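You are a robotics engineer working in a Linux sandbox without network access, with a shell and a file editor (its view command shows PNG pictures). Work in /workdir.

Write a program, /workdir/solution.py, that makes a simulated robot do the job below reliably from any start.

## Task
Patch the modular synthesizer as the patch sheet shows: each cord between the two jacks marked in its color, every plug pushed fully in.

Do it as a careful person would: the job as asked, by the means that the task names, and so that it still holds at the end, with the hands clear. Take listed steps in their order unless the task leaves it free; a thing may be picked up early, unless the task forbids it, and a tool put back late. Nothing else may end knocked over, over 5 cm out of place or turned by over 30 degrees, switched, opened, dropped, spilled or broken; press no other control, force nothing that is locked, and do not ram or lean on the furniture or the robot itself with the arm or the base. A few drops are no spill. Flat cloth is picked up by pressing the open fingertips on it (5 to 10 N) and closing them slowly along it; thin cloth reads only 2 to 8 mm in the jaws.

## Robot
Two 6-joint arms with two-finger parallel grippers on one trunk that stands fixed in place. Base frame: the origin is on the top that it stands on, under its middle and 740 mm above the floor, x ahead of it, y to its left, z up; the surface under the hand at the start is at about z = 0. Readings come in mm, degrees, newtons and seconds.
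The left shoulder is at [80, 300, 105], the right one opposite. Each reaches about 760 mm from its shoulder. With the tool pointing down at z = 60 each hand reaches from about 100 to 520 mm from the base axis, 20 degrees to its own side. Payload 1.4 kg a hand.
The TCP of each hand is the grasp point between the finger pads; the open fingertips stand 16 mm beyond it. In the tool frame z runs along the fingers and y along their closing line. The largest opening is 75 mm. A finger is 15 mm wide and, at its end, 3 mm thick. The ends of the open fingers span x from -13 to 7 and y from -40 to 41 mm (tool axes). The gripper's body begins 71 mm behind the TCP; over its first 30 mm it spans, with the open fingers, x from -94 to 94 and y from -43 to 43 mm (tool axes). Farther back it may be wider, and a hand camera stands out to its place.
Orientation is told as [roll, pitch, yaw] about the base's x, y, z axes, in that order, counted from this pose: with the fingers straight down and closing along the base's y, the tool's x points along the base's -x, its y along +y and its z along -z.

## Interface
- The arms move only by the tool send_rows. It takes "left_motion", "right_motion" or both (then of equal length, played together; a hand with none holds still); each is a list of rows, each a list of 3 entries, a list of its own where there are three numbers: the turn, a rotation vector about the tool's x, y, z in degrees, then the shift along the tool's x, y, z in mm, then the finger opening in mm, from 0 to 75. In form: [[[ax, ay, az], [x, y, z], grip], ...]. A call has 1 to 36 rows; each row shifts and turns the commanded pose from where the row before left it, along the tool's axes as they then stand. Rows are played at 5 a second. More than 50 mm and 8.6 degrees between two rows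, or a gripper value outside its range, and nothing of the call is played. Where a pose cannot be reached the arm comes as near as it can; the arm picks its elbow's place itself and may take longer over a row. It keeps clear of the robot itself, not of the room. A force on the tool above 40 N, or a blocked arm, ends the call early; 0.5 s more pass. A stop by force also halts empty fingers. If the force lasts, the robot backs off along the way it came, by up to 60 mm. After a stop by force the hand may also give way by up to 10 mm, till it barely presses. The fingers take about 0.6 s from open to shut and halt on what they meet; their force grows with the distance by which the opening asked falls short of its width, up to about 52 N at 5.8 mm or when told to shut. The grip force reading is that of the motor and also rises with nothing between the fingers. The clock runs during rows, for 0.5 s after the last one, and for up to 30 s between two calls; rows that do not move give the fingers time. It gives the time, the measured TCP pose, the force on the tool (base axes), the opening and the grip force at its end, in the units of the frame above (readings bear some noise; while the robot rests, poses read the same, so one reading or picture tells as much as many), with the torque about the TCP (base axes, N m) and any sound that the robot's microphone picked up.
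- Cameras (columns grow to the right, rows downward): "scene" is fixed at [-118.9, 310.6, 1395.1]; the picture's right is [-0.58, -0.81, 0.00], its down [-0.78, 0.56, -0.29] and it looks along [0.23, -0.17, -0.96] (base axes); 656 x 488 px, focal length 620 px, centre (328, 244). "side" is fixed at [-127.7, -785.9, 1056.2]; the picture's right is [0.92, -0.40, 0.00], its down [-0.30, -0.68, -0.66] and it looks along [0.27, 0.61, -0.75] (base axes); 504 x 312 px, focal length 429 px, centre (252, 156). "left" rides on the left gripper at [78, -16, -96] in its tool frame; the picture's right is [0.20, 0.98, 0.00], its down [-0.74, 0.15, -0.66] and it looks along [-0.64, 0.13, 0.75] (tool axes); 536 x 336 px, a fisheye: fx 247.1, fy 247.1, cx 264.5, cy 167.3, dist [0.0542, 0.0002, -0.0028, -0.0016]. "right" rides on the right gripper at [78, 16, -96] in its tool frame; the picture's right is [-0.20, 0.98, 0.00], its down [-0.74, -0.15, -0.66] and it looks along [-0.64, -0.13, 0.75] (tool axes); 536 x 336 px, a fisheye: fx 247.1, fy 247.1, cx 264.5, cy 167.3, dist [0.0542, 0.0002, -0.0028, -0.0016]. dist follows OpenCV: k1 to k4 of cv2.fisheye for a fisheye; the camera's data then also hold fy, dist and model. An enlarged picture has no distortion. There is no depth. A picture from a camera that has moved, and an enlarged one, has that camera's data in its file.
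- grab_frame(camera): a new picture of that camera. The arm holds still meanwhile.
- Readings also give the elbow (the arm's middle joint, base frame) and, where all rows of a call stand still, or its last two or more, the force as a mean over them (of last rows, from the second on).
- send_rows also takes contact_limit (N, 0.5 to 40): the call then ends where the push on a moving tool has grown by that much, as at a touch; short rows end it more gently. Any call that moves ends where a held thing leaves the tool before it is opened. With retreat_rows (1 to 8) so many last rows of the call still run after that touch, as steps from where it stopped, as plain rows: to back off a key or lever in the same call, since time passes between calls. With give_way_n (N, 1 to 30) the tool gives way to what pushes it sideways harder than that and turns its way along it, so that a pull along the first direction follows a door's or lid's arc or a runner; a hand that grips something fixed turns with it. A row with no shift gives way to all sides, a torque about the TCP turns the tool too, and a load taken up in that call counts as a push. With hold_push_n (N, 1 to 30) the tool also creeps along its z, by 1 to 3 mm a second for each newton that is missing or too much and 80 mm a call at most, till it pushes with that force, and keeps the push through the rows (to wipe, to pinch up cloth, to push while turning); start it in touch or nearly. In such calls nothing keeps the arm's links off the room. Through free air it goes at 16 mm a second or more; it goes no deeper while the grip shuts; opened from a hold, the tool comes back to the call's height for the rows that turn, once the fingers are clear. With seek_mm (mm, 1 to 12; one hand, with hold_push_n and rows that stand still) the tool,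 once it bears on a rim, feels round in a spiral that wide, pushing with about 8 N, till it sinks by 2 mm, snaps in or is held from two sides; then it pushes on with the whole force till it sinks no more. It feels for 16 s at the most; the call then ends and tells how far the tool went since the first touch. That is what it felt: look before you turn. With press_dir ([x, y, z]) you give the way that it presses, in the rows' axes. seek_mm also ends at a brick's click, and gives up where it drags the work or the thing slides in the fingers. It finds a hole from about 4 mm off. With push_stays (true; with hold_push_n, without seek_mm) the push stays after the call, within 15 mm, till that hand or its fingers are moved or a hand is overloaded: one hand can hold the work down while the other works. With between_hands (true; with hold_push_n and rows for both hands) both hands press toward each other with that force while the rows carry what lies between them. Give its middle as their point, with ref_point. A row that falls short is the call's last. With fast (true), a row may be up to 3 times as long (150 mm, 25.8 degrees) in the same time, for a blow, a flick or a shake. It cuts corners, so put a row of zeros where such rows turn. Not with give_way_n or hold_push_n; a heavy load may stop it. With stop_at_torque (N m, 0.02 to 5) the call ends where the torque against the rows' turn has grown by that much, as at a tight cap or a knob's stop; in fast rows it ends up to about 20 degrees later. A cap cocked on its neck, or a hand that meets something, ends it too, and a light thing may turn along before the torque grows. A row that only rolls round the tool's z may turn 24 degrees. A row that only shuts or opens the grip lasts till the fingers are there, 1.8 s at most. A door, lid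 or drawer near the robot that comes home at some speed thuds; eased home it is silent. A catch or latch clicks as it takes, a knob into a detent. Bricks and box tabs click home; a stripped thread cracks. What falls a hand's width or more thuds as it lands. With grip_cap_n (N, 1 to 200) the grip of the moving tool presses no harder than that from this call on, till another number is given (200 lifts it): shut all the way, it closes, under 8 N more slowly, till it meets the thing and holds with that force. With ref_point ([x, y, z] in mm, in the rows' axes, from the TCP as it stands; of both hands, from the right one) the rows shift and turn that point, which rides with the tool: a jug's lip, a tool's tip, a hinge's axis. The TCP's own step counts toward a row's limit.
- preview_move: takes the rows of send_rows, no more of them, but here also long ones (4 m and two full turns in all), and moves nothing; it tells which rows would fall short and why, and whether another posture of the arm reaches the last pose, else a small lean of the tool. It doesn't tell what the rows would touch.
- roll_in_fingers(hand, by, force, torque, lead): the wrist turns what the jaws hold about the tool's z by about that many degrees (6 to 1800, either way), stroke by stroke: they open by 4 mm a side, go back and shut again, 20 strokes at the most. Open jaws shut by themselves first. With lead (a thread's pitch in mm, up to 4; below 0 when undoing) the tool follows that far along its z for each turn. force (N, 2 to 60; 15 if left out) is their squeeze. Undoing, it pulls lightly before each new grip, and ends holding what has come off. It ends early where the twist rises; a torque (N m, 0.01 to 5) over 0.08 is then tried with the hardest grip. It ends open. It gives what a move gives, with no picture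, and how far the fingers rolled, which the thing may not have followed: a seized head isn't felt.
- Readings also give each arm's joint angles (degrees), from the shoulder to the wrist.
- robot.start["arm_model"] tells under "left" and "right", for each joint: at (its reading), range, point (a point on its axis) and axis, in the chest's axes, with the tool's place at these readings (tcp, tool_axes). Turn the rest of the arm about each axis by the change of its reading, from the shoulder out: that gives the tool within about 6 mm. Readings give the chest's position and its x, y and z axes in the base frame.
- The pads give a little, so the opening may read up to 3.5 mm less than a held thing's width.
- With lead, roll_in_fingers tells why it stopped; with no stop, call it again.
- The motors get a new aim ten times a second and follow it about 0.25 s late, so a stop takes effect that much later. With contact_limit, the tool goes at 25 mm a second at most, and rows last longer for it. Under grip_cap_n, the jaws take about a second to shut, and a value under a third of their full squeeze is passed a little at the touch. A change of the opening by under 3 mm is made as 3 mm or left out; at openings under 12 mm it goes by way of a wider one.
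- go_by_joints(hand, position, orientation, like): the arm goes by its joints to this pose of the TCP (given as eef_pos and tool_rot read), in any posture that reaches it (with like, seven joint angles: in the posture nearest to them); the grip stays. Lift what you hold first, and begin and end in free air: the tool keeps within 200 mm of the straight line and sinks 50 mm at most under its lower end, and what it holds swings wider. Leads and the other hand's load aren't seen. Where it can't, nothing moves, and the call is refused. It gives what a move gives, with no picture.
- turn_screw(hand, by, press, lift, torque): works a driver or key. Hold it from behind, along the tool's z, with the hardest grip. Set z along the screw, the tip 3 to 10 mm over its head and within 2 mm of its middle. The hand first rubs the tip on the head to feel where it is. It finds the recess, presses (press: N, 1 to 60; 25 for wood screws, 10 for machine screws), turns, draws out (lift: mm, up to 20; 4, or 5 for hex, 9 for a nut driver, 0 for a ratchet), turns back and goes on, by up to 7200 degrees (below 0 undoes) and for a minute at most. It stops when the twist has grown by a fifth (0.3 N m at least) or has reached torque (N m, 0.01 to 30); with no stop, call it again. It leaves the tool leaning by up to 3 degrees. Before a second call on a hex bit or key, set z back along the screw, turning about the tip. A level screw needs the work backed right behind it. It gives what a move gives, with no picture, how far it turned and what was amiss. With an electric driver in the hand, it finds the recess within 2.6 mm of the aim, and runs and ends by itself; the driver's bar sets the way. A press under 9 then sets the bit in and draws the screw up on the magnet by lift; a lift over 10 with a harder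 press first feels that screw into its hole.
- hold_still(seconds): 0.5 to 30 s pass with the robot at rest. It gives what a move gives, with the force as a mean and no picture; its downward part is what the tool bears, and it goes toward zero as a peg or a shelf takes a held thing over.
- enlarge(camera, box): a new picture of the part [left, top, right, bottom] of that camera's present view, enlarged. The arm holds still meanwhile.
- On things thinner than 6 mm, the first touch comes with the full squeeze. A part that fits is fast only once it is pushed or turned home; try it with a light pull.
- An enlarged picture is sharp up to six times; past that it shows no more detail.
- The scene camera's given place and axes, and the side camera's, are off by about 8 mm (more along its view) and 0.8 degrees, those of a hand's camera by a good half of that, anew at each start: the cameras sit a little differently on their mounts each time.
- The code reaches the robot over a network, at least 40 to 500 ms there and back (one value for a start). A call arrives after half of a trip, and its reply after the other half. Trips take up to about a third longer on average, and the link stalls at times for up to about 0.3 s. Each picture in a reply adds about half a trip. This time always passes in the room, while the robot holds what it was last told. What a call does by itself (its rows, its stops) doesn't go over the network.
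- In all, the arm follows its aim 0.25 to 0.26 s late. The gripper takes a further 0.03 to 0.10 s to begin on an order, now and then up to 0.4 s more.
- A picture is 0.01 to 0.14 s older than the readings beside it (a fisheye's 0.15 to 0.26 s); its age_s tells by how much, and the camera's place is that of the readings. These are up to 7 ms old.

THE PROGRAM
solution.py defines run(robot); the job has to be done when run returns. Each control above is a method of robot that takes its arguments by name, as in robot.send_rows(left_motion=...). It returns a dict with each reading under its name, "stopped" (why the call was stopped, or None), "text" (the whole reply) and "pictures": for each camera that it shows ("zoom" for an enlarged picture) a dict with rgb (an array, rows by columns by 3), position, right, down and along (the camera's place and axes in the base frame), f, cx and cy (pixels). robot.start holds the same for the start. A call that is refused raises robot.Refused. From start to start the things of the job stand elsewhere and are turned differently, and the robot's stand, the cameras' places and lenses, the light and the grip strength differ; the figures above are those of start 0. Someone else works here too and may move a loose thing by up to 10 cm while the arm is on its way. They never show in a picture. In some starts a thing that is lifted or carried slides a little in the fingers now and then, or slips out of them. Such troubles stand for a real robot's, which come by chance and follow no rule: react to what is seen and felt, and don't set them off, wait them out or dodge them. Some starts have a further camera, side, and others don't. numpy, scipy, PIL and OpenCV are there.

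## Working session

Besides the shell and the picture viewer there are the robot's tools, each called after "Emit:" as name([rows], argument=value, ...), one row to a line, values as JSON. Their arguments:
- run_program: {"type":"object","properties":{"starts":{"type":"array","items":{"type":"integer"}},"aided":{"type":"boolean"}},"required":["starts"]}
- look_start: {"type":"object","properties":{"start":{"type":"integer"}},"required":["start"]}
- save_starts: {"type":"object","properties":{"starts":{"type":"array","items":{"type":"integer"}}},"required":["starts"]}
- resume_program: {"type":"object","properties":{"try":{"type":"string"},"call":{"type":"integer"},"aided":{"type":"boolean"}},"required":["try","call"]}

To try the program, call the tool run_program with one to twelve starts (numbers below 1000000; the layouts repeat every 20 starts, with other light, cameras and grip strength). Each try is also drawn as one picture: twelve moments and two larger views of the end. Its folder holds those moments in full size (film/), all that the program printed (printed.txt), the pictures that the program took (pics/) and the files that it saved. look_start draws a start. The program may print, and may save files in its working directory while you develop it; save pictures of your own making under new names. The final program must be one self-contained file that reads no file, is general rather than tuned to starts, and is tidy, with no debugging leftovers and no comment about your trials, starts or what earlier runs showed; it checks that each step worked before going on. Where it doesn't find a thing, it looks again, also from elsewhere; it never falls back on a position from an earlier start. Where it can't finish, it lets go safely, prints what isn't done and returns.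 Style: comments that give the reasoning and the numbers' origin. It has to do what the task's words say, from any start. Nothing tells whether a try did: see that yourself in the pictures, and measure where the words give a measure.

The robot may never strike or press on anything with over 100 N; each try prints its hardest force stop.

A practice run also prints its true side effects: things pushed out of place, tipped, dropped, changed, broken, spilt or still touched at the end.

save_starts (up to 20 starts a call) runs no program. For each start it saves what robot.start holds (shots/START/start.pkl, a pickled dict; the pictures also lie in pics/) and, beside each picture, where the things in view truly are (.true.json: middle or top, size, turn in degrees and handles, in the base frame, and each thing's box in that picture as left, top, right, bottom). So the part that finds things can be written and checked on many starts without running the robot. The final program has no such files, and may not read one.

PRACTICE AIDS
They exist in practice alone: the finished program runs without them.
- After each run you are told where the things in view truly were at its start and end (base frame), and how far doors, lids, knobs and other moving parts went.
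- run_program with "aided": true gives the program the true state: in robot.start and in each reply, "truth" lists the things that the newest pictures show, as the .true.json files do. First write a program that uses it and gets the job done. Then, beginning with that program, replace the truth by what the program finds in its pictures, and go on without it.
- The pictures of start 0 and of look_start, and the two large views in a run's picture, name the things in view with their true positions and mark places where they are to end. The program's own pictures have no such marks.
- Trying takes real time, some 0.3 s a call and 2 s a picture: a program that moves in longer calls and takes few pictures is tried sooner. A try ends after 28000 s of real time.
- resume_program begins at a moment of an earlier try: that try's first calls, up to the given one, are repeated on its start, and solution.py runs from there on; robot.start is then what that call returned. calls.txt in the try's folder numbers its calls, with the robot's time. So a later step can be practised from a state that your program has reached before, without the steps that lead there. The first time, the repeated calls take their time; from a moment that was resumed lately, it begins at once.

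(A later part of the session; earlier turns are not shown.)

View /workdir/v/a.png

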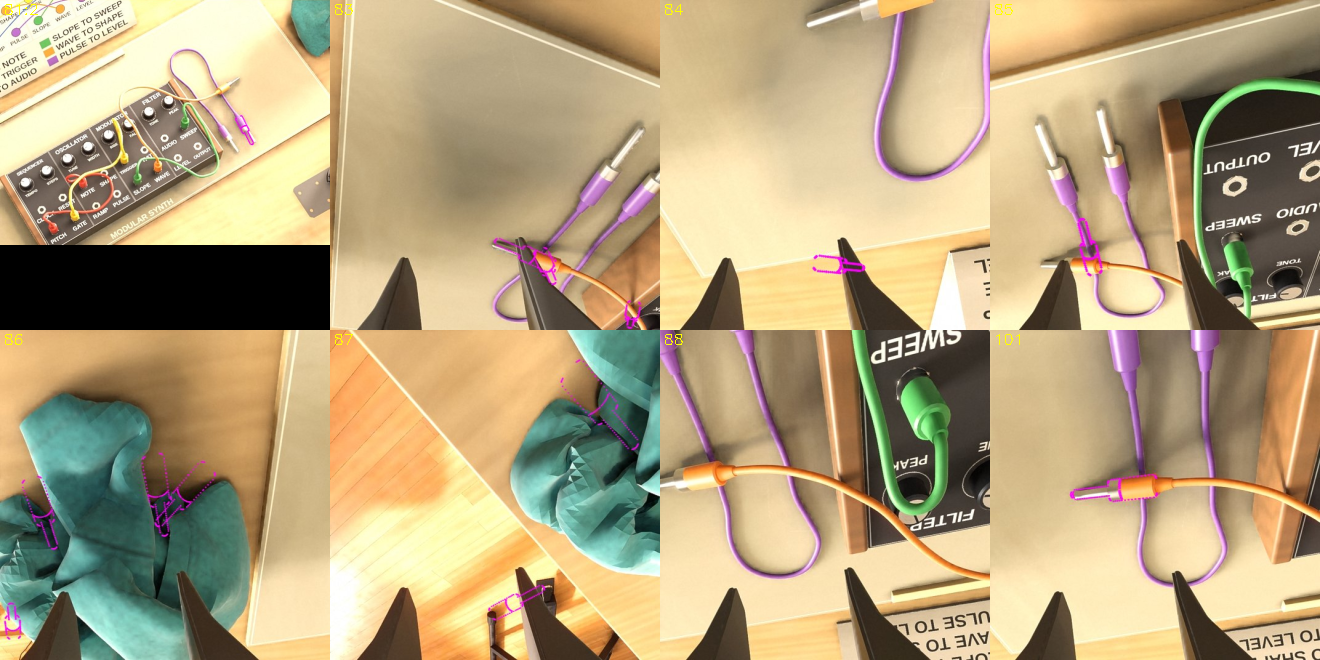

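```bash
cd /workdir; wc -l m/*.py; cat build.sh; cat ed.py; sed -n 1,470p m/g_job.py
```

```text
   167 m/a_geom.py
   193 m/b_panel.py
   255 m/c_plug.py
    48 m/d_sheet.py
   303 m/e_arm.py
   299 m/f_plan.py
   897 m/g_job.py
  2162 total
#!/bin/sh
cd /workdir
if [ "$1" = final ]; then cat m/*.py > solution.py; else cat m/*.py dbg.py var.py > solution.py; fi
python3 -c "compile(open('solution.py').read(),'s','exec')"
def _f(f): return '/workdir/m/'+f+'.py' if '.' not in f else f
def sub(f,a,b):
    s=open(_f(f)).read()
    if s.count(a)!=1: print('EDIT FAILED',f,s.count(a),a[:70]); return
    open(_f(f),'w').write(s.replace(a,b))
def between(f,a,z,b):
    s=open(_f(f)).read(); i=s.find(a); j=s.find(z,i+1) if z else len(s)
    if s.count(a)!=1 or j<0: print('EDIT FAILED',f,s.count(a),j,a[:70]); open('/workdir/failed.txt','a').write(b); return
    open(_f(f),'w').write(s[:i]+b+s[j:])
# -------------------------------------------------------------------------------------- the job

# Under the light grip a plug turns between the pads. Under the firm one it doesn't, yet it slips
# out before a snagged cord can tear. The full one is only for pushing it home and out again.
LIGHT_GRIP, FIRM_GRIP, FULL_GRIP = 6, 30, 200
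FLATTEST = 50.0  # held flatter than this, a plug can't be stood upright by leaning the tool
RESTING = 12.0  # how far a plug stands out that has only been let down on the jack's spring
GIVE = 1.4  # how much deeper a tip reads than it is, when it bears on the panel
FREE_HEIGHT = 190.0  # empty fingertips pass over the cords' arches
CARRY_HEIGHT = 145.0  # a carried plug passes over most of them, and hardly pulls on its own cord
HANGING_HEIGHT = 520.0  # a cord that is held by one end hangs free
SIDEWAYS = np.array([0, 1.0, 0])  # in the tool, the line along which the fingers close
FINE = (3, 1.5, 0.8, 0.4, 0.25)  # edge widths for fitting a plug in a hand's enlarged picture
# A plug snaps home at 27 to 33 N, and the robot stops at 40 N, its own friction included. So the
# push grows by stages: the forces, and a twist (N m) that goes round the plug in case it sticks.
HOME_PUSH = [([6, 12, 17, 21, 24, 26], 0), ([27] * 9, 0.2), ([30], 0), ([30] * 9, 0.35), ([32], 0),
             ([33.5], 0)]
# Where a hand looks for a plug that the fixed camera can't see: along the walls, on top, outside.
LOOKOUTS = [(x, side * y, z) for side in (-1, 1) for x, y, z in (
    (0, 200, -45), (110, 200, -45), (148, 90, -45), (-40, 90, -45), (50, 90, 8), (10, 350, -45),
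    (170, 320, -45))]


class Missed(Trouble):
    """The plug is still in the fingers, but not where it was thought to be."""


class Snagged(Trouble):
    """A cord held the hand back while it carried a plug."""


class Job:
    def __init__(self, robot):
        self.robot = robot
        self.hands = [Hand(robot, side) for side in ('left', 'right')]
        self.scene = View(robot.start['pictures']['scene'])
        self.panel = self.plan = None
        self.patch = {}  # colour: its two jacks
        self.seated = set()  # jacks
        self.held = None  # the plug in the fingers, in the tool's frame
        self.failures = dict.fromkeys(COLOURS, 0)  # since each cord's last progress
        self.misgrips = collections.Counter()  # of a colour's plug in a jack
        self.last_seen = {}  # colour: where its loose end was left
        # Since anything was last touched: the hands' sightings, and those that proved wrong.
        self.closer, self.mistaken = [], []

    # ---- getting about

    @staticmethod
    def lifted(hand, p, R, height=0):
        """Joints for this pose raised to a height, or nearly; the fingers may tip outward."""
        p = p + shortfall(p[2], height) * UP
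        across, best = unit(np.cross(p - hand.chain.points[0], UP)), (np.inf, None)
        for tip in range(0, 91, 6):
            if tip < best[0]:
                q = hand.joints_for(p, turn(tip * across) @ R, -np.inf)
                best = min(best, (tip + 20 * shortfall(hand.room(q), 3), q), key=lambda b: b[0])
        return np.clip(best[1], *(hand.chain.range + [3, -3]).T)

    def travel_height(self, R):
        if self.held is None:
            return FREE_HEIGHT + 16
        return CARRY_HEIGHT + max(-(R @ self.held.at(0))[2], 16)

    def glide(self, hand, p, R, height=0, **options):
        """To a pose that need not be met exactly, along a straight line where that can be done."""
        goal = self.lifted(hand, p, R, height)
        try:
            path = hand.line_path(hand.q, hand.pose(goal))
        except Unreachable:
            path = list(np.linspace(hand.q, goal, 7)[1:])
        hand.follow(path, **options)

    def rise(self, hand):
        p, R = hand.pose()
        if p[2] < self.travel_height(R) - 5:
            self.glide(hand, p, R, self.travel_height(R), free=False)

    def travel(self, hand, p, R, **options):
        """Straight up, across above everything, and straight down to a pose."""
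        for other in self.hands:
            if other is not hand:
                self.park(other)
        self.rise(hand)
        start, goal = hand.q, self.lifted(hand, p, R, self.travel_height(R))
        # With a plug it goes by stages, since a taut cord would drag the synthesizer along.
        stages = 1 if self.held is None else int(norm(hand.pose(goal)[0] - hand.pose()[0]) / 80) + 1
        for q in np.linspace(start, goal, stages + 1)[1:]:
            hand.swing(q, rest=1, **options)
            if self.held is not None and hand.is_held_back():
                hand.swing(start, free=False)
                raise Snagged('a cord holds the hand back')
        self.glide(hand, p, R)

    def park(self, hand):
        if np.abs(hand.q - PARKED).max() > 5:
            self.rise(hand)
            hand.swing(np.r_[hand.q[0], PARKED[1:5], hand.q[5] / 2], PARKED)
            hand.anchor()

    # ---- looking

    def whole_scene(self):
        return View(self.robot.grab_frame(camera='scene')['pictures']['scene'])

    def scene_at(self, point, radius):
        box = self.scene.box_round(point, radius, False)
        view = View(self.robot.enlarge(camera='scene', box=box)['pictures']['zoom'])
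        return view.moved(self.panel.camera_error) if self.panel else view

    def find_panel(self):
        for radius in (130, 160, 200):
            origin, yaw = rough_panel(self.whole_scene())
            views = [self.scene_at(origin + turn(yaw * UP) @ [50, y, 0], radius) for y in (95, -95)]
            try:
                return Panel(views, origin, yaw)
            except Trouble:
                continue
        raise Trouble('the synthesizer was not found')

    def calibrate(self, hand):
        """Look at the panel from unlike postures until the arm's errors are known."""
        for q in self.plan.viewpoints(hand):
            if hand.sightings:
                hand.swing((hand.q + q) / 2 + [0, 0, -8, 0, 0, 0], q)
            else:
                self.travel(hand, *hand.pose(q), opening=28)
            if hand.take_bearings(self.panel) and len(hand.sightings) == 6:
                break
        if len(hand.sightings) < 3:
            raise Trouble(f'the {hand.side} camera did not find the panel')

    def sheet_views(self):
        """Views of the sheet: the fixed camera's, then a hand's from several places."""
        middle = self.panel.world([370, 0, 60])
        yield self.scene_at(middle, 260)
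        hand = min(self.hands, key=lambda h: norm(h.chain.points[0] - middle))
        for x, y, z, lean in ((110, 0, 170, 60), (60, 80, 200, 65), (60, -80, 200, 65),
                              (0, 0, 160, 70)):
            self.travel(hand, self.panel.world([x, y, z]), self.panel.R @ tool_axes(180, -lean))
            yield hand.look_at(middle, 280)

    def hole(self, jack):
        return self.panel.world(JACKS[jack])

    def plug_in(self, jack, colour, depth=COLLAR):
        return Plug(colour, self.hole(jack) + (MIDDLE - depth) * UP, -UP)

    def open_jacks(self, colour):
        return [jack for jack in self.patch[colour] if jack not in self.seated]

    def jacks_holding(self, colour):
        return [jack for jack, plug in self.plan.standing.items() if plug.colour == colour]

    def sightings(self, view, colour):
        """What may be a colour's loose plugs in a view; a standing plug is a coloured spot too."""
        standing = [view.pixel(self.plan.standing[jack].middle)
                    for jack in self.jacks_holding(colour)]
        if len(standing) < 2 and (colour, 'plugs') not in view.maps:
            view.maps[colour, 'plugs'] = lying_plugs(view, colour, self.panel)
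        return [plug for plug in view.maps.get((colour, 'plugs'), []) if all(
            norm(view.pixel(plug.middle) - pixel) > 20 * view.f / norm(plug.middle - view.p)
            for pixel in standing)]

    def gather(self, colour, least=-2):
        """The likeliest sightings of a colour's loose plugs, best first."""
        rated = [(plug.score, plug) for view in self.plan.views
                 for plug in self.sightings(view, colour)]
        rated += [(plug.score + 3 * (plug.score > 0), plug) for plug in self.closer
                  if plug.colour == colour]
        rated = [(score - 6 * sum(map(plug.is_like, self.mistaken)), plug) for score, plug in rated]
        kept = []
        for score, plug in sorted(rated, key=lambda pair: -pair[0]):
            if score > least and all(norm(plug.middle - other.middle) > 12 for other in kept):
                kept.append(plug)
        return kept

    def list_loose(self):
        self.plan.loose = [plug for colour in self.patch
                           for plug in self.gather(colour)[:2 - len(self.jacks_holding(colour))]]

    def is_sure(self, plug):
        return plug.score > 3 and not any(map(plug.is_like, self.mistaken))

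    def ends_missing(self, colour):
        """How many of a cord's ends are neither in a jack nor seen beyond doubt."""
        return 2 - len(self.jacks_holding(colour)) - sum(map(self.is_sure, self.plan.lying(colour)))

    def panel_has_moved(self):
        """Check the synthesizer's place with the fixed camera."""
        def follow(panel):
            return panel.follow(self.scene_at(panel.world([45, 0, 0]), 200))

        panel, before = self.panel, copy.copy(self.panel)
        marks = follow(panel)
        if not marks or norm(panel.o - before.o) > 2:
            # After a long shift, labels may be taken for their neighbours: try the outline too.
            other = copy.copy(before)
            other.o, yaw = rough_panel(self.whole_scene())
            other.R = turn(yaw * UP)
            if follow(other) > marks:
                panel.o, panel.R = other.o, other.R
        for jack, plug in self.plan.standing.items():
            on_panel = plug.seen_from(before.o, before.R)
            self.plan.standing[jack] = on_panel.carried_by(panel.o, panel.R)
        moved = norm(panel.world(JACKS) - before.world(JACKS)).max() > 2
        for hand in self.hands:
            if moved:  # bearings may have been taken from it since it moved
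                del hand.sightings[hand.trusted:]
            hand.trusted = len(hand.sightings)
        return moved

    def survey(self):
        """Find the loose plugs with the fixed camera, and see that the others still stand."""
        for hand in self.hands:
            self.park(hand)
        self.panel_has_moved()
        self.plan.views = [self.scene_at(self.panel.world([80, y, -45]), 240)
                           for y in (390, 130, -130, -390)]
        for jack, plug in list(self.plan.standing.items()):
            if self.share_seen(plug) < 0.3 and self.inspect(jack) is None:
                self.forget(jack)
        self.list_loose()

    def share_seen(self, plug):
        view = min(self.plan.views, key=lambda v: norm(v.pixel(plug.middle) - v.size / 2))
        return colour_share(view, plug)

    def forget(self, jack):
        self.seated.discard(jack)
        return self.plan.standing.pop(jack)

    def look_out(self, point, slant=0, lean=0):
        """Take a hand to where it sees the point; returns the hand, or None if neither can."""
        ways = [(choice.cost + 0.01 * norm(point - hand.chain.points[0]), hand, choice)
                for hand in self.hands
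                for choice in [self.plan.lookout(hand, point, slant, lean)] if choice]
        _, hand, choice = min(ways, key=lambda way: way[0], default=[None] * 3)
        if hand:
            self.travel(hand, *choice.poses[0], opening=40)
        return hand

    def inspect(self, jack):
        """How far a plug stands out, from up to three sides; None if it isn't seen at all."""
        readings = []
        for slant in (30, -30, 0):
            hand = self.look_out(self.hole(jack) + 20 * UP, slant, -30)
            if hand:
                hand.take_bearings(self.panel)
                readings += [r for r in [self.standing_proud(hand, jack)] if r is not None]
            if readings and abs(readings[-1]) < 4:
                break
        return min(readings, key=abs, default=None)

    def search(self, colour):
        """Find a colour's missing plugs with the hands' cameras, which see behind the case too."""
        for jack in set(range(len(JACKS))) - set(self.plan.standing):
            plug = self.plug_in(jack, colour, COLLAR - RESTING)
            if self.ends_missing(colour) and self.share_seen(plug) > 0.8:
                self.plan.standing[jack] = plug  # it may have been left there by mishap
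                if self.inspect(jack) is None:
                    self.forget(jack)
                self.list_loose()
        near, lying = self.last_seen.get(colour, self.panel.o), self.plan.lying(colour)
        lookouts = sorted(self.panel.world(LOOKOUTS), key=lambda point: norm(point - near))
        doubtful = [plug.middle for plug in lying if not self.is_sure(plug)]
        faint = [plug.middle for plug in self.gather(colour, -12)[len(lying):][:2]]
        for point in doubtful + lookouts[:3] + faint + lookouts[3:]:
            hand = self.ends_missing(colour) and self.look_out(point)
            if hand:
                self.closer += self.sightings(hand.look_at(point, 100), colour)
                self.list_loose()

    def look_at_held(self, hand):
        p, R = hand.pose()
        view = hand.look_at(p + R @ self.held.at(34), 44)
        return view.placed((view.p - p) @ R, R.T @ view.R)

    def measure_held(self, hand, likely, unlikely):
        """Measure the plug in the fingers, whose flat pads leave it free only in their plane.

        It is looked for near the given angles; at an unlikely one it has to fit clearly better.
        Returns whether it is there: a true fit scores about 0.3, a false one under 0.15.
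        """
        views, held = [self.look_at_held(hand)], self.held
        fits = [(fit.score - 0.04 * (angle in unlikely), fit) for angle in (*likely, *unlikely)
                for fit in [fit_plug(
                    views, Plug(held.colour, held.middle * [1, 0, 1], heading(0, angle)), SIDEWAYS,
                    [5, 1, 2, 0.7, 4], FINE[1:], flanks=0)]]
        self.held = max(fits, key=lambda pair: pair[0])[1]
        return 11 < hand.width < 15 and self.held.score > 0.16

    def standing_proud(self, hand, jack):
        """How far the plug in a jack is seen to stand out from home; None if it isn't seen."""
        home = self.plug_in(jack, self.plan.standing[jack].colour)
        proud = drawn_back(hand.look_at(home.middle + 5 * UP, 42), home)
        if proud is not None:
            self.plan.standing[jack] = self.plug_in(jack, home.colour, COLLAR - proud)
        return proud

    # ---- handling a plug

    def confirm(self, views, plug):
        """A sighted plug as two close views have it, which tell if it leans on something."""
        fit = fit_plug(views, plug, np.cross(UP, plug.way), [6, 6, 8, 10, 15], (4, 2.5, 1.5, 0.8))
        fit.score = max(likeness(view, fit) for view in views)
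        if fit.score < 3:
            others = [other for view in views for other in self.sightings(view, plug.colour)]
            if fit.score < -3 or any(other.score > fit.score and other.way @ fit.way < 0.7 and
                                     norm(other.middle - fit.middle) < 25 for other in others):
                self.mistaken.append(plug)
                self.closer += others
                raise Trouble(f'the {plug.colour} plug is not as it was seen')
        self.closer.append(fit)
        return fit

    def pick(self, hand, plug, backward=False):
        """Take a loose plug by its barrel with the light grip, and lift it a little."""
        choice, side = self.plan.grasp(hand, plug, backward), unit(np.cross(UP, plug.way))
        p, R = choice.poses[0]
        p = p + 2 * choice.aside + max(50, PANEL_TOP + 35 - p[2]) * UP
        self.travel(hand, p + 25 * side, R, opening=choice.opening)
        views = [hand.look_at(plug.at(40), 62)]
        self.glide(hand, p - 25 * side, R)
        plug, height = self.confirm(views + [hand.look_at(plug.at(40), 62)], plug), p[2] - 15
        choice = self.plan.grasp(hand, plug, backward)
        if choice is None:
            raise Trouble(f'the {plug.colour} plug cannot be taken like this')
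        (p, R), away = choice.poses[0], unit(choice.aside)
        self.glide(hand, p + 6 * away, R, height, opening=choice.opening, rest=0)
        self.glide(hand, p + 6 * away + 22 * UP, R)
        view = hand.look_at(plug.at(38), 48)
        seen = fit_plug([view], plug, side, [3, 3, 1.5, 3, 3], FINE[:4])
        if likeness(view, seen) > -3:  # else a finger or a cord is in front of it
            p, plug = p + (seen.middle - plug.middle) * [1, 1, 0.5], seen
        self.closer, self.mistaken = [], []
        hand.settle(p + 2 * away + 12 * UP, R, 1.2)
        if norm(choice.aside) > 4:  # let the wall guide the finger down behind the plug
            p = p - 4 * away - 2 * UP
            hand.line((p + 14 * UP, R), step=4, free=False)
        for again in (True, False):
            hand.line((p - 2.5 * UP, R), step=7, free=False)  # the fingertips just touch down
            hand.command(opening=0, rest=8, grip_cap_n=LIGHT_GRIP)
            if hand.width < 11:
                break
            way = unit(plug.way @ R * [1, 0, 1])
            self.held = Plug(plug.colour, PINCH - (MIDDLE - HOLD) * way, way)
            p = p + 12 * away
            self.glide(hand, p + 25 * UP, R, free=False)
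            angle = angle_in_fingers(self.held)
            taken = self.measure_held(hand, [angle], [angle - 15, angle + 15])
            off = (self.held.at(HOLD) - PINCH) @ self.held.way
            if taken and (abs(off) < 6 or not again):
                return
            # Held by one end of its barrel, it would turn out of the fingers when it is swung.
            # And whatever else may be in them is put back, not carried off.
            hand.line((p, R), step=7, free=False)
            hand.command(opening=24, rest=3)
            self.held, p, away = None, p + off * unit(plug.way * [1, 1, 0]), 0 * away
            if not taken:
                break
        raise Trouble(f'the {plug.colour} plug was not taken as it should be')

    @staticmethod
    def push_along(hand, arc, toward):
        """Take the pinch along an arc about the plug's tip, which bears on the wall.

        Turning the plug takes 1 to 4 N, and each newton bends the soft wrist by 5.5 mm. So the
        push is found step by step. The hand rises only as far as it has truly come forward, or
        it would draw the plug out of the pads.
        """
        pinches = np.array([p + R @ PINCH for p, R in arc])
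        stations, spin, force = pinches @ toward, turn_vector(arc[-1][1] @ arc[0][1].T), 1.5
        for _ in range(16):
            p, R = hand.pose()
            now = (p + R @ PINCH) @ toward
            if now > stations[-1] - 2.5:
                return
            goal = min(max(now, stations[0]) + 7, stations[-1])
            pinch = pinches[0] + (goal - stations[0]) * toward
            pinch[2] = np.interp(goal - 3, stations, pinches[:, 2])
            R = turn(spin * np.interp(goal, stations[[0, -1]], [0, 1])) @ arc[0][1]
            hand.line((pinch - R @ PINCH, R), step=4, free=False, push=(PINCH, force * toward))
            lag = (pinch - R @ PINCH - hand.pose()[0]) @ toward
            force += np.clip(0.18 * lag, -0.7, min(0.7, 5.5 - force))

    def swing_upright(self, hand, other_end):
        """Turn the plug between the pads against the back wall, grip it firmly and measure it."""
        def planned():
            choice = self.plan.swing(hand, self.held, other_end)
            if choice is None:
                raise Trouble('the back wall is out of reach')
            *arc, clear = choice.poses
            return arc, clear, unit(clear[1][:, 0] * [1, 1, 0])

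        arc, clear, toward = planned()
        angle = angle_in_fingers(self.held)
        if angle < FLATTEST:
            self.travel(hand, arc[0][0] - 14 * toward + 32 * UP, arc[0][1])
            # On the way its cord may have turned it. Pointing upward, it would swing the wrong way.
            if not self.measure_held(hand, [angle], [angle - 36, angle - 18, angle + 18]) or \
                    angle_in_fingers(self.held) < -22:
                raise Trouble(f'the {self.held.colour} plug has turned in the fingers')
            arc, clear, toward = planned()
            p, R = arc[0]
            hand.line((p - 14 * toward + 32 * UP, R), (p - 14 * toward, R), step=8,
                      grip_cap_n=LIGHT_GRIP)
            hand.settle(p - 3 * toward, R, 1.5)
            self.push_along(hand, arc, toward)
            hand.line(clear, free=False)
            self.held.middle = self.held.middle + [-4, 0, 2]  # it creeps so while it turns
        else:
            self.travel(hand, *clear)
        hand.command(rest=4, grip_cap_n=FIRM_GRIP)
        self.glide(hand, clear[0] + 20 * UP, clear[1])  # here the plain mat is behind the plug
        if not self.measure_held(hand, [58, 67, 76], [0, 15, 30, 44]):
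            raise Trouble(f'the {self.held.colour} plug has turned in the fingers')

    def upright_at(self, hole, R):
        """The pose near R that holds the plug vertical with its tip at a point."""
        R = turn(np.degrees(np.cross(R @ self.held.way, -UP))) @ R
        return hole - R @ self.held.at(0), R

    @staticmethod
    def touch_down(hand, p, R):
        """Lower the tool through a pose; returns how far below it got.

        10 mm of command are 5 to 8 N. More would turn a plug in the fingers if its tip sticks.
        """
        hand.settle(p + 4 * UP, R)
        hand.line((p - 10 * UP, R), step=4, free=False)
        return p[2] - hand.pose()[0][2]

    def enter(self, hand, jack):
        """Set the upright plug into a jack as far as it goes without force; open the fingers."""
        p, R = self.plan.insertion(hand, self.held, jack).poses[0]
        ahead, aside = unit(R[:, 0] * [1, 1, 0]), R[:, 1]
        self.travel(hand, p + 16 * UP, R)
        hand.command(rest=2, grip_cap_n=FULL_GRIP)
        if not hand.take_bearings(self.panel) and self.panel_has_moved():
            raise Missed('the synthesizer has moved')
        view = self.look_at_held(hand)
        slid = drawn_back(view, self.held) or 0  # in the shade or behind its cord it may not show
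        if abs(slid) > 5:
            raise Missed('the plug has slid in the fingers')
        self.held.middle = self.held.at(MIDDLE + slid)
        # The camera judges poorly how far the tip is from it; a touch beside the jack tells.
        p, R = self.upright_at(self.hole(jack), R)
        higher = self.touch_down(hand, p + 13 * aside, R) - GIVE
        hand.line((p + 13 * aside + (5 - higher) * UP, R), free=False)
        if abs(higher) > 6:
            raise Missed('the tip is not where it was seen')
        self.held = self.held.moved_along_sight(view.p, -higher)
        p, R = self.upright_at(self.hole(jack), R)
        if self.plan.standing:
            # Sweep cords away from the jack with the shaft, or the collar would clamp them.
            circle = heading(azimuth_of(aside) + np.arange(0, 361, 45))
            hand.line(*[(p + 2.5 * UP + 17 * way, R) for way in circle], (p + 5 * UP, R), step=15,
                      free=False, rest=0)
        # The tip finds the hole from 2 mm off. A plug that has turned on the way has it ahead.
        for forth, across in ((0, 0), (-3, 0), (3, 0), (0, 3), (0, -3), (-6, 0)):
            place = p + forth * ahead + across * aside
            if self.touch_down(hand, place, R) > GIVE + 3:
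                break
            hand.line((place + 6 * UP, R), step=8, free=False)
        else:
            raise Missed(f'the plug did not find {jack_name(jack)}')
        depth = self.work_in(hand, self.held.at(0))
        if abs(COLLAR - RESTING - depth) > 2.5:  # it isn't on the jack's spring
            slid = drawn_back(self.look_at_held(hand), self.held)
```

```bash
cd /workdir; sed -n 470,900p m/g_job.py
```

```text
            slid = drawn_back(self.look_at_held(hand), self.held)
            if slid is None or abs(slid) > 3 or not 13 < depth < 22:
                raise Missed(f'the plug did not go into {jack_name(jack)}')
        depth = min(depth, COLLAR - RESTING)
        self.plan.standing[jack], self.held = self.plug_in(jack, self.held.colour, depth), None
        hand.command(opening=26, rest=4)

    def work_in(self, hand, tip):
        """Push a plug down on its jack's spring; returns how deep it is.

        Four degrees aslant it jams, so it is rocked for as long as that helps: first against the
        way that it tends to turn in the fingers, and back only if the tip is too deep to skid.
        """
        depth, tilt = -np.inf, 4
        for rocks_left in range(4, -1, -1):
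            self.push(hand, tip, [([4, 8, 11, 14], 0)])
            p, R = hand.pose()
            pivot = p + R @ tip
            gain, depth = PANEL_TOP - pivot[2] - depth, PANEL_TOP - pivot[2]
            if depth > 16 or not rocks_left or gain < 0.8 and (tilt < 0 or depth < 9):
                return depth
            tilt = -8 if gain < 0.8 else 4 * np.sign(tilt)
            R = R @ turn(-tilt * SIDEWAYS)
            hand.line((pivot - R @ tip, R), step=0.8, free=False, push=(tip, -11 * UP))

    @staticmethod
    def push(hand, tip, stages):
        """Push a plug straight down by stages, and ease off; True if it snapped in.

        A command that merely lies below the plug would bend the soft wrist and jam the shaft,
        so each joint is given the very torque of a vertical push.
        """
        hand.has_heard('snap')
        for forces, twist in stages:
            twists = twist * heading(45 * np.arange(len(forces)))
            twists[-1] = 0
            try:
                hand.command([hand.pushing(hand.q, tip, -force * UP, twist)
                              for force, twist in zip(forces, twists)])
            except Trouble:  # the plug's jump into the jack can trip the arm's force stop
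                return hand.has_heard('snap')
            # After the last row, that stop takes the command back without telling.
            if forces[-1] > max(20, 2 * norm(hand.force)):
                hand.anchor()
            snapped = hand.has_heard('snap')
            if snapped:
                hand.command([hand.pushing(hand.q, tip, -20 * UP)])
                break
        hand.command(np.linspace(hand.aim_q, hand.q, 4)[1:])
        return snapped

    def reach_standing(self, jack, failures, hand=None):
        """Bring a hand's open fingers to both sides of a standing plug; returns the hand.

        After a failure it comes from another side, as a cord may hang where a finger went.
        """
        liked = (0, 60, -60, 30, -30)[failures % 5]
        choice, hand = min(((self.plan.insertion(h, HELD_UPRIGHT, jack, 28, liked), h)
                            for h in ([hand] if hand else self.hands)), key=lambda c: cost_of(c[0]))
        if choice is None:
            raise Trouble(f'{jack_name(jack)} is out of reach')
        R = choice.poses[0][1]
        p, ahead = self.plan.standing[jack].middle - R @ DEEP_PINCH, unit(R[:, 0] * [1, 1, 0])
        # Coming down in front of the plug, the fingers brush its cord back and don't pinch it.
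        self.travel(hand, p + 14 * ahead + 40 * UP, R, opening=28)
        if not hand.take_bearings(self.panel) and self.panel_has_moved():
            raise Trouble('the synthesizer has moved')
        self.standing_proud(hand, jack)
        hand.line((self.plan.standing[jack].middle - R @ DEEP_PINCH + 14 * ahead + 8 * UP, R),
                  step=12)
        return hand

    def grip_standing(self, hand, jack):
        """Close the open fingers deep on a plug that stands between them; returns how it is held.

        They close lightly first, since a cord that is caught beside the plug must not be crushed.
        """
        plug, R = self.plan.standing[jack], hand.pose()[1]
        R = turn(np.degrees(np.cross(R[:, 1], -UP * R[2, 1]))) @ R
        p, ahead = plug.middle - R @ DEEP_PINCH, unit(R[:, 0] * [1, 1, 0])
        for again in (True, True, False):
            hand.settle(p, R, 1.0)
            hand.command(opening=0, rest=7, grip_cap_n=LIGHT_GRIP)
            if 11 < hand.width < 14.5:
                hand.command(rest=3, grip_cap_n=FULL_GRIP)
                return plug.seen_from(*hand.pose())
            if hand.width < 3:
                self.forget(jack)
                break
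            if again:  # out to the front and in again, with the fingers close to the barrel
                hand.command(opening=26, rest=3)
                hand.line((p + 20 * ahead + 8 * UP, R), step=10, free=False)
                hand.command(opening=19, rest=3)
        self.misgrips[plug.colour, jack] += 1
        raise Trouble(f'the {plug.colour} plug in {jack_name(jack)} was not gripped')

    def push_home(self, hand, jack):
        """Grip the plug anew, so that nothing strains it sideways, push it home and check it."""
        colour = self.plan.standing[jack].colour
        tip = self.grip_standing(hand, jack).at(0)
        if self.plan.standing[jack].at(0)[2] > PANEL_TOP - 15:
            self.work_in(hand, tip)
        snapped = self.push(hand, tip, HOME_PUSH)
        self.let_go(hand, 35)
        hand.take_bearings(self.panel)
        proud = self.standing_proud(hand, jack)
        # A cord in front of the plug can mislead the camera by some millimetres, but hardly by 8.
        # A plug that is home already can't snap again; that is believed only at a second push.
        if not (snapped if proud is None else proud < 8 and snapped
                or proud < 1 and self.failures[colour]):
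            raise Trouble(f'the plug is not home in {jack_name(jack)}')
        self.plan.standing[jack] = self.plug_in(jack, colour)
        self.seated.add(jack)

    def pull_out(self, jack, hand=None):
        """Take a plug out of its jack, held as if it had been swung; returns the hand."""
        hand = self.reach_standing(jack, self.misgrips[self.plan.standing[jack].colour, jack], hand)
        self.held = self.grip_standing(hand, jack)
        p, R = hand.pose()
        depth = PANEL_TOP - self.forget(jack).at(0)[2]
        for force in (0, 8, 16, 24):
            hand.line((p + (depth + 10) * UP, R), step=7, free=False,
                      push=(self.held.at(0), force * UP))
            if hand.pose()[0][2] > p[2] + depth:
                hand.command(rest=1, grip_cap_n=FIRM_GRIP)
                hand.has_heard('pop')
                return hand
        self.plan.standing[jack], self.held = self.plug_in(jack, self.held.colour, depth), None
        raise Trouble(f'the plug did not come out of {jack_name(jack)}')

    def let_go(self, hand, up):
        hand.command(opening=26, rest=4, grip_cap_n=FIRM_GRIP)
        self.held = None
        p, R = hand.pose()
        self.glide(hand, p + up * UP, R, free=False)

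    def lay_down(self, hand, spot):
        choice = self.plan.laying(hand, self.held, spot)
        if choice is None:
            raise Trouble('no place to lay the plug')
        p, R = choice.poses[0]
        self.travel(hand, p + 20 * UP, R)
        hand.settle(p + 10 * UP, R, 2)
        hand.line((p, R), step=5, free=False)
        self.let_go(hand, 30)

    def draw_out(self, colour):
        """Lift a cord high by one end and lay it down again, so that its other end comes free."""
        hand = self.pull_out(self.jacks_holding(colour)[0])
        self.rise(hand)
        hand.command(rest=2, grip_cap_n=2 * LIGHT_GRIP)
        outward = self.panel.R[:, 1] * np.sign(hand.chain.points[0, 1])
        spot = self.free_spot(hand, self.panel.world([190, 0, 0]) + 300 * outward)
        # Set down in front of the spot, the hanging plug falls over with its tip to the robot.
        self.last_seen[colour] = spot.at(-80) + 60 * outward
        p, R = hand.pose()
        for point in (p, self.last_seen[colour]):
            self.glide(hand, point, R, HANGING_HEIGHT, free=False)
        self.glide(hand, point, R, HANGING_HEIGHT - 150, free=False)
        self.lay_down(hand, spot)

    def free_spot(self, hand, near):
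        for _, spot in self.plan.spots(self.held, near):
            if self.plan.laying(hand, self.held, spot):
                return spot
        raise Trouble('there is no place to lay the plug')

    # ---- deciding

    def must_pass(self, jack, other):
        """Whether the cord's other end would yet have to pass an end that is in this own jack.

        Each such pass twists the cord, and two of them kink it.
        """
        second, = set(self.patch[other.colour]) - {jack}
        sides = np.array([self.panel.local(other.middle)[1], JACKS[second, 1]]) - JACKS[jack, 1]
        return sides.prod() < -100

    def destination(self, hand, other, held=HELD_UPRIGHT):
        """(cost, jack) for a cord's end, given its other: its own if hand and cord reach it.

        Else it rests loosely in a spare jack. There it drags nothing, and either hand can take it.
        """
        own = [jack for jack in self.patch[other.colour] if jack not in self.plan.standing]
        anchored = any(map(other.is_like, self.plan.standing.values()))
        ways = []
        for jack in set(range(len(JACKS))) - set(self.plan.standing):
            span = cord_needed(other, self.hole(jack))
            if anchored:
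                cost = 3 * shortfall(SLACK, span)
            else:  # it is dragged to within about 215 mm, and should stay out on the open mat
                end = self.hole(jack) + (other.at(PLUG_END) - self.hole(jack)) * min(215 / span, 1)
                cost = 1.5 * shortfall(self.panel.beside(end), 75) + shortfall(170, span) ** 2 / 900
            if jack in own:
                cost += 30 * self.must_pass(jack, other) * anchored
            else:
                # A cord from the jack in front would be caught in the fingers and carried off.
                far = norm(JACKS[own] - JACKS[jack]).max()
                cost += (45 + 60 * (jack - 8 in self.plan.standing) + 0.1 * far
                         + 0.3 * shortfall(280, far))
            ways.append((cost, jack))
        best = np.inf, None
        for cost, jack in sorted(ways):
            if cost < best[0]:
                cost += cost_of(self.plan.insertion(hand, held, jack))
                best = min(best, (cost, jack), key=lambda way: way[0])
        return best

    def carry_to(self, hand, jack, other, measured):
        """Take the held plug to a jack; it is swung upright first unless it is known to be."""
        colour = self.held.colour
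        for _ in range(4):
            if not measured:
                self.swing_upright(hand, other.at(PLUG_END))
            measured = False
            if angle_in_fingers(self.held) < FLATTEST:
                continue
            if self.plan.insertion(hand, self.held, jack) is None:  # not the way that it is held
                _, jack = self.destination(hand, other, self.held)
            if jack is None:
                raise Trouble('no jack is within reach')
            try:
                self.enter(hand, jack)
                break
            except Missed:
                hand.command(rest=1, grip_cap_n=FIRM_GRIP)
        else:
            raise Trouble(f'the {colour} plug would not go into {jack_name(jack)}')
        if jack in self.patch[colour]:
            self.push_home(hand, jack)
        else:
            self.let_go(hand, 35)

    def replug(self, source, jack, hand=None):
        """Take one of a cord's two standing plugs out of a jack and into another, or the same."""
        colour = self.plan.standing[source].colour
        hand = self.pull_out(source, hand)
        try:
            self.carry_to(hand, jack, self.plan.standing[self.jacks_holding(colour)[0]], True)
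        except Snagged:  # a cord that is caught between the fingers comes free when they open
            self.misgrips[colour, source] += 1
            self.enter(hand, source)
            self.let_go(hand, 35)
            raise

    def bring(self, plug, other):
        """Lay a plug that is turned the wrong way, or too far off, where it can be taken on."""
        grasps = [(choice.cost + 20 * backward, hand, backward) for hand in self.hands
                  for backward in (False, True)
                  for choice in [self.plan.grasp(hand, plug, backward)] if choice]
        best = np.inf, None, None, None
        for cost, spot in self.plan.spots(plug, other.at(PLUG_END))[:200]:
            if not grasps or cost + min(g[0] for g in grasps) >= best[0]:
                break
            ways = []
            for effort, hand, backward in grasps:
                held = Plug(plug.colour, PINCH, heading(180 * backward, 0 if backward else 8))
                ways.append((effort + cost_of(self.plan.laying(hand, held, spot)), hand, backward))
            effort, hand, backward = min(ways, key=lambda way: way[0])
            if cost + effort < best[0]:
                cost += effort + min(cost_of(self.plan.grasp(h, spot)) for h in self.hands)
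                best = min(best, (cost, spot, hand, backward), key=lambda way: way[0])
        _, spot, hand, backward = best
        if spot is not None:
            self.pick(hand, plug, backward)
            self.last_seen[plug.colour] = spot.middle
            self.lay_down(hand, spot)
        return spot is not None

    def finish(self, colour):
        """Both ends are in their jacks: push one home, setting it in anew if that has failed."""
        jack = self.open_jacks(colour)[0]
        if self.failures[colour] % 3 == 2:
            self.replug(jack, jack)
        else:
            self.push_home(self.reach_standing(jack, self.failures[colour]), jack)

    def move_loose(self, colour):
        """Take an end off the mat: the one nearer to the case, or after a failure the other."""
        loose = sorted(self.plan.lying(colour), key=lambda plug: self.panel.distance(plug.middle))
        ends = loose + [self.plan.standing[jack] for jack in self.jacks_holding(colour)]
        if len(loose) == 2 and self.failures[colour] % 2:
            loose, ends = loose[1:], ends[::-1]
        ways = []
        for (k, plug), hand in itertools.product(enumerate(loose), self.hands):
            other = ends[-1 - k]  # the plug itself, if the other end is hidden
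            cost = cost_of(self.plan.grasp(hand, plug)) + 60 * k
            if cost < np.inf:
                cost += cost_of(self.plan.swing(hand, HELD_LEVEL, other.at(PLUG_END)))
                more, jack = self.destination(hand, other)
                ways.append((cost + more, hand, plug, jack, other))
        cost, hand, plug, jack, other = min(ways, key=lambda way: way[0], default=[np.inf] * 5)
        if cost < np.inf:
            self.last_seen[colour] = (plug if self.jacks_holding(colour) else other).middle
            self.pick(hand, plug)
            self.carry_to(hand, jack, other, False)
        elif not any(self.bring(plug, ends[-1 - k]) for k, plug in enumerate(loose)):
            self.mistaken += loose
            raise Trouble(f"a {colour} plug {'cannot be reached' if loose else 'was not found'}")

    def move_resting(self, colour):
        """Both ends stand in jacks: take one that isn't in its own nearer to it."""
        jacks, ways = self.jacks_holding(colour), []
        for source, hand in itertools.product(set(jacks) - set(self.patch[colour]), self.hands):
            cost, jack = self.destination(hand, self.plan.standing[sum(jacks) - source])
            cost += cost_of(self.plan.insertion(hand, HELD_UPRIGHT, source, 28))
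            # The end that lags behind goes first, as it lets the other one reach farther.
            cost -= 0.1 * norm(JACKS[self.open_jacks(colour)] - JACKS[source]).min()
            ways.append((cost, hand, source, jack))
        cost, hand, source, jack = min(ways, key=lambda way: way[0])
        if cost == np.inf:
            raise Trouble(f'a jack of the {colour} cord cannot be reached')
        self.replug(source, jack, hand)

    def advance(self, colour):
        """Do the next thing that this cord needs."""
        if self.ends_missing(colour) and self.failures[colour] % 4 != 3:
            self.search(colour)
        jacks = self.jacks_holding(colour)
        if set(jacks) == set(self.patch[colour]):
            self.finish(colour)
        elif len(jacks) == 2:
            self.move_resting(colour)
        elif jacks and self.failures[colour] % 4 == 3:
            self.draw_out(colour)
        else:
            self.move_loose(colour)

    def recover(self):
        """After trouble: lay down what is still held, and get the fingers open and clear."""
        for hand in self.hands:
            try:
                hand.back_out()
                if self.held is not None and hand.opening == 0 and hand.width > 5:
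                    ends = [self.hole(jack) for jack in self.jacks_holding(self.held.colour)]
                    ends.append(self.last_seen.get(self.held.colour, hand.p))
                    hand.command(rest=1, grip_cap_n=LIGHT_GRIP)  # its cord may be snagged
                    self.lay_down(hand, self.free_spot(hand, ends[0]))
            finally:
                if hand.opening == 0:
                    self.let_go(hand, 25)
        self.held = None

    def hindrance(self, colour):
        """How much this cord, once it is in, will be in the way of the cords still to come.

        From a front jack it arches over the back jack behind it, and toward its other end.
        """
        to_come = [c for c in self.patch if c != colour and self.open_jacks(c)]
        wanted, total = sum(map(self.open_jacks, to_come), []), 0
        for jack, second in itertools.permutations(self.patch[colour]):
            total += 2 * (jack + 8 in wanted)
            total += jack < 8 and jack + 8 + np.sign(second % 8 - jack) in wanted
        return total

    def next_colour(self):
        """A cord that is half done; else the least hindering and nearest; None if none is left.

        A cord that keeps failing waits until the others are done.
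        """
        def rank(colour):
            nearness = [self.panel.distance(plug.middle) for plug in self.plan.lying(colour)]
            return (self.failures[colour] // 6, -len(self.jacks_holding(colour)),
                    self.hindrance(colour), min(nearness, default=999))
        left = [c for c in self.patch if self.open_jacks(c) and self.failures[c] < 12]
        return min(left, key=rank, default=None)

    def all_home(self):
        """Look at every plug once more: work on later cords may have pulled one up."""
        popped = [hand.has_heard('pop') for hand in self.hands]
        for jack in sorted(self.seated, key=lambda jack: jack % 8):
            proud = self.inspect(jack)
            if any(popped) if proud is None else proud > 5:
                self.seated.discard(jack)
        return self.next_colour() is None

    def prepare(self):
        for hand in self.hands:
            hand.swing(hand.q + [0, 0, -12, -8, 0, 0], PARKED)
        self.panel = self.find_panel()
        self.plan = Planner(self.panel, self.hands, self.panel.world(SHEET_DOTS + [350, 0, -61]))
        for hand in self.hands:
            self.calibrate(hand)
        for hand in self.hands:
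            self.park(hand)
        reading = next(filter(None, (read_sheet(v, self.panel) for v in self.sheet_views())), None)
        if reading is None:
            raise Trouble('the patch sheet could not be read')
        self.patch, self.plan.sheet = reading

    def work(self):
        self.prepare()
        for _ in range(70):  # a cord takes about four steps if nothing goes wrong
            colour = None
            try:
                self.recover()
                self.survey()
                colour = self.next_colour()
                if colour is not None:
                    self.advance(colour)
                    self.failures[colour] = 0
                elif self.all_home():
                    return
            except (Trouble, self.robot.Refused) as trouble:
                print(f'Trying again: {trouble}.')
                if colour is not None:
                    self.failures[colour] += 1

    def leave(self):
        """Take the hands clear, and tell what isn't done."""
        for step in [self.recover] + [functools.partial(self.park, hand) for hand in self.hands]:
            try:
                step()
            except (Trouble, self.robot.Refused) as trouble:
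                print(f'While clearing the hands: {trouble}.')
        left = [f'{colour} in {jack_name(jack)}' for colour in self.patch
                for jack in self.open_jacks(colour)]
        print('Not done: ' + (', '.join(left) or 'any cord') + '.' if left or not self.patch
              else 'All cords are patched and all plugs are home.')


def run(robot):
    job = Job(robot)
    try:
        job.work()
    except (Trouble, robot.Refused) as trouble:
        print(f'Giving up: {trouble}.')
    job.leave()
```

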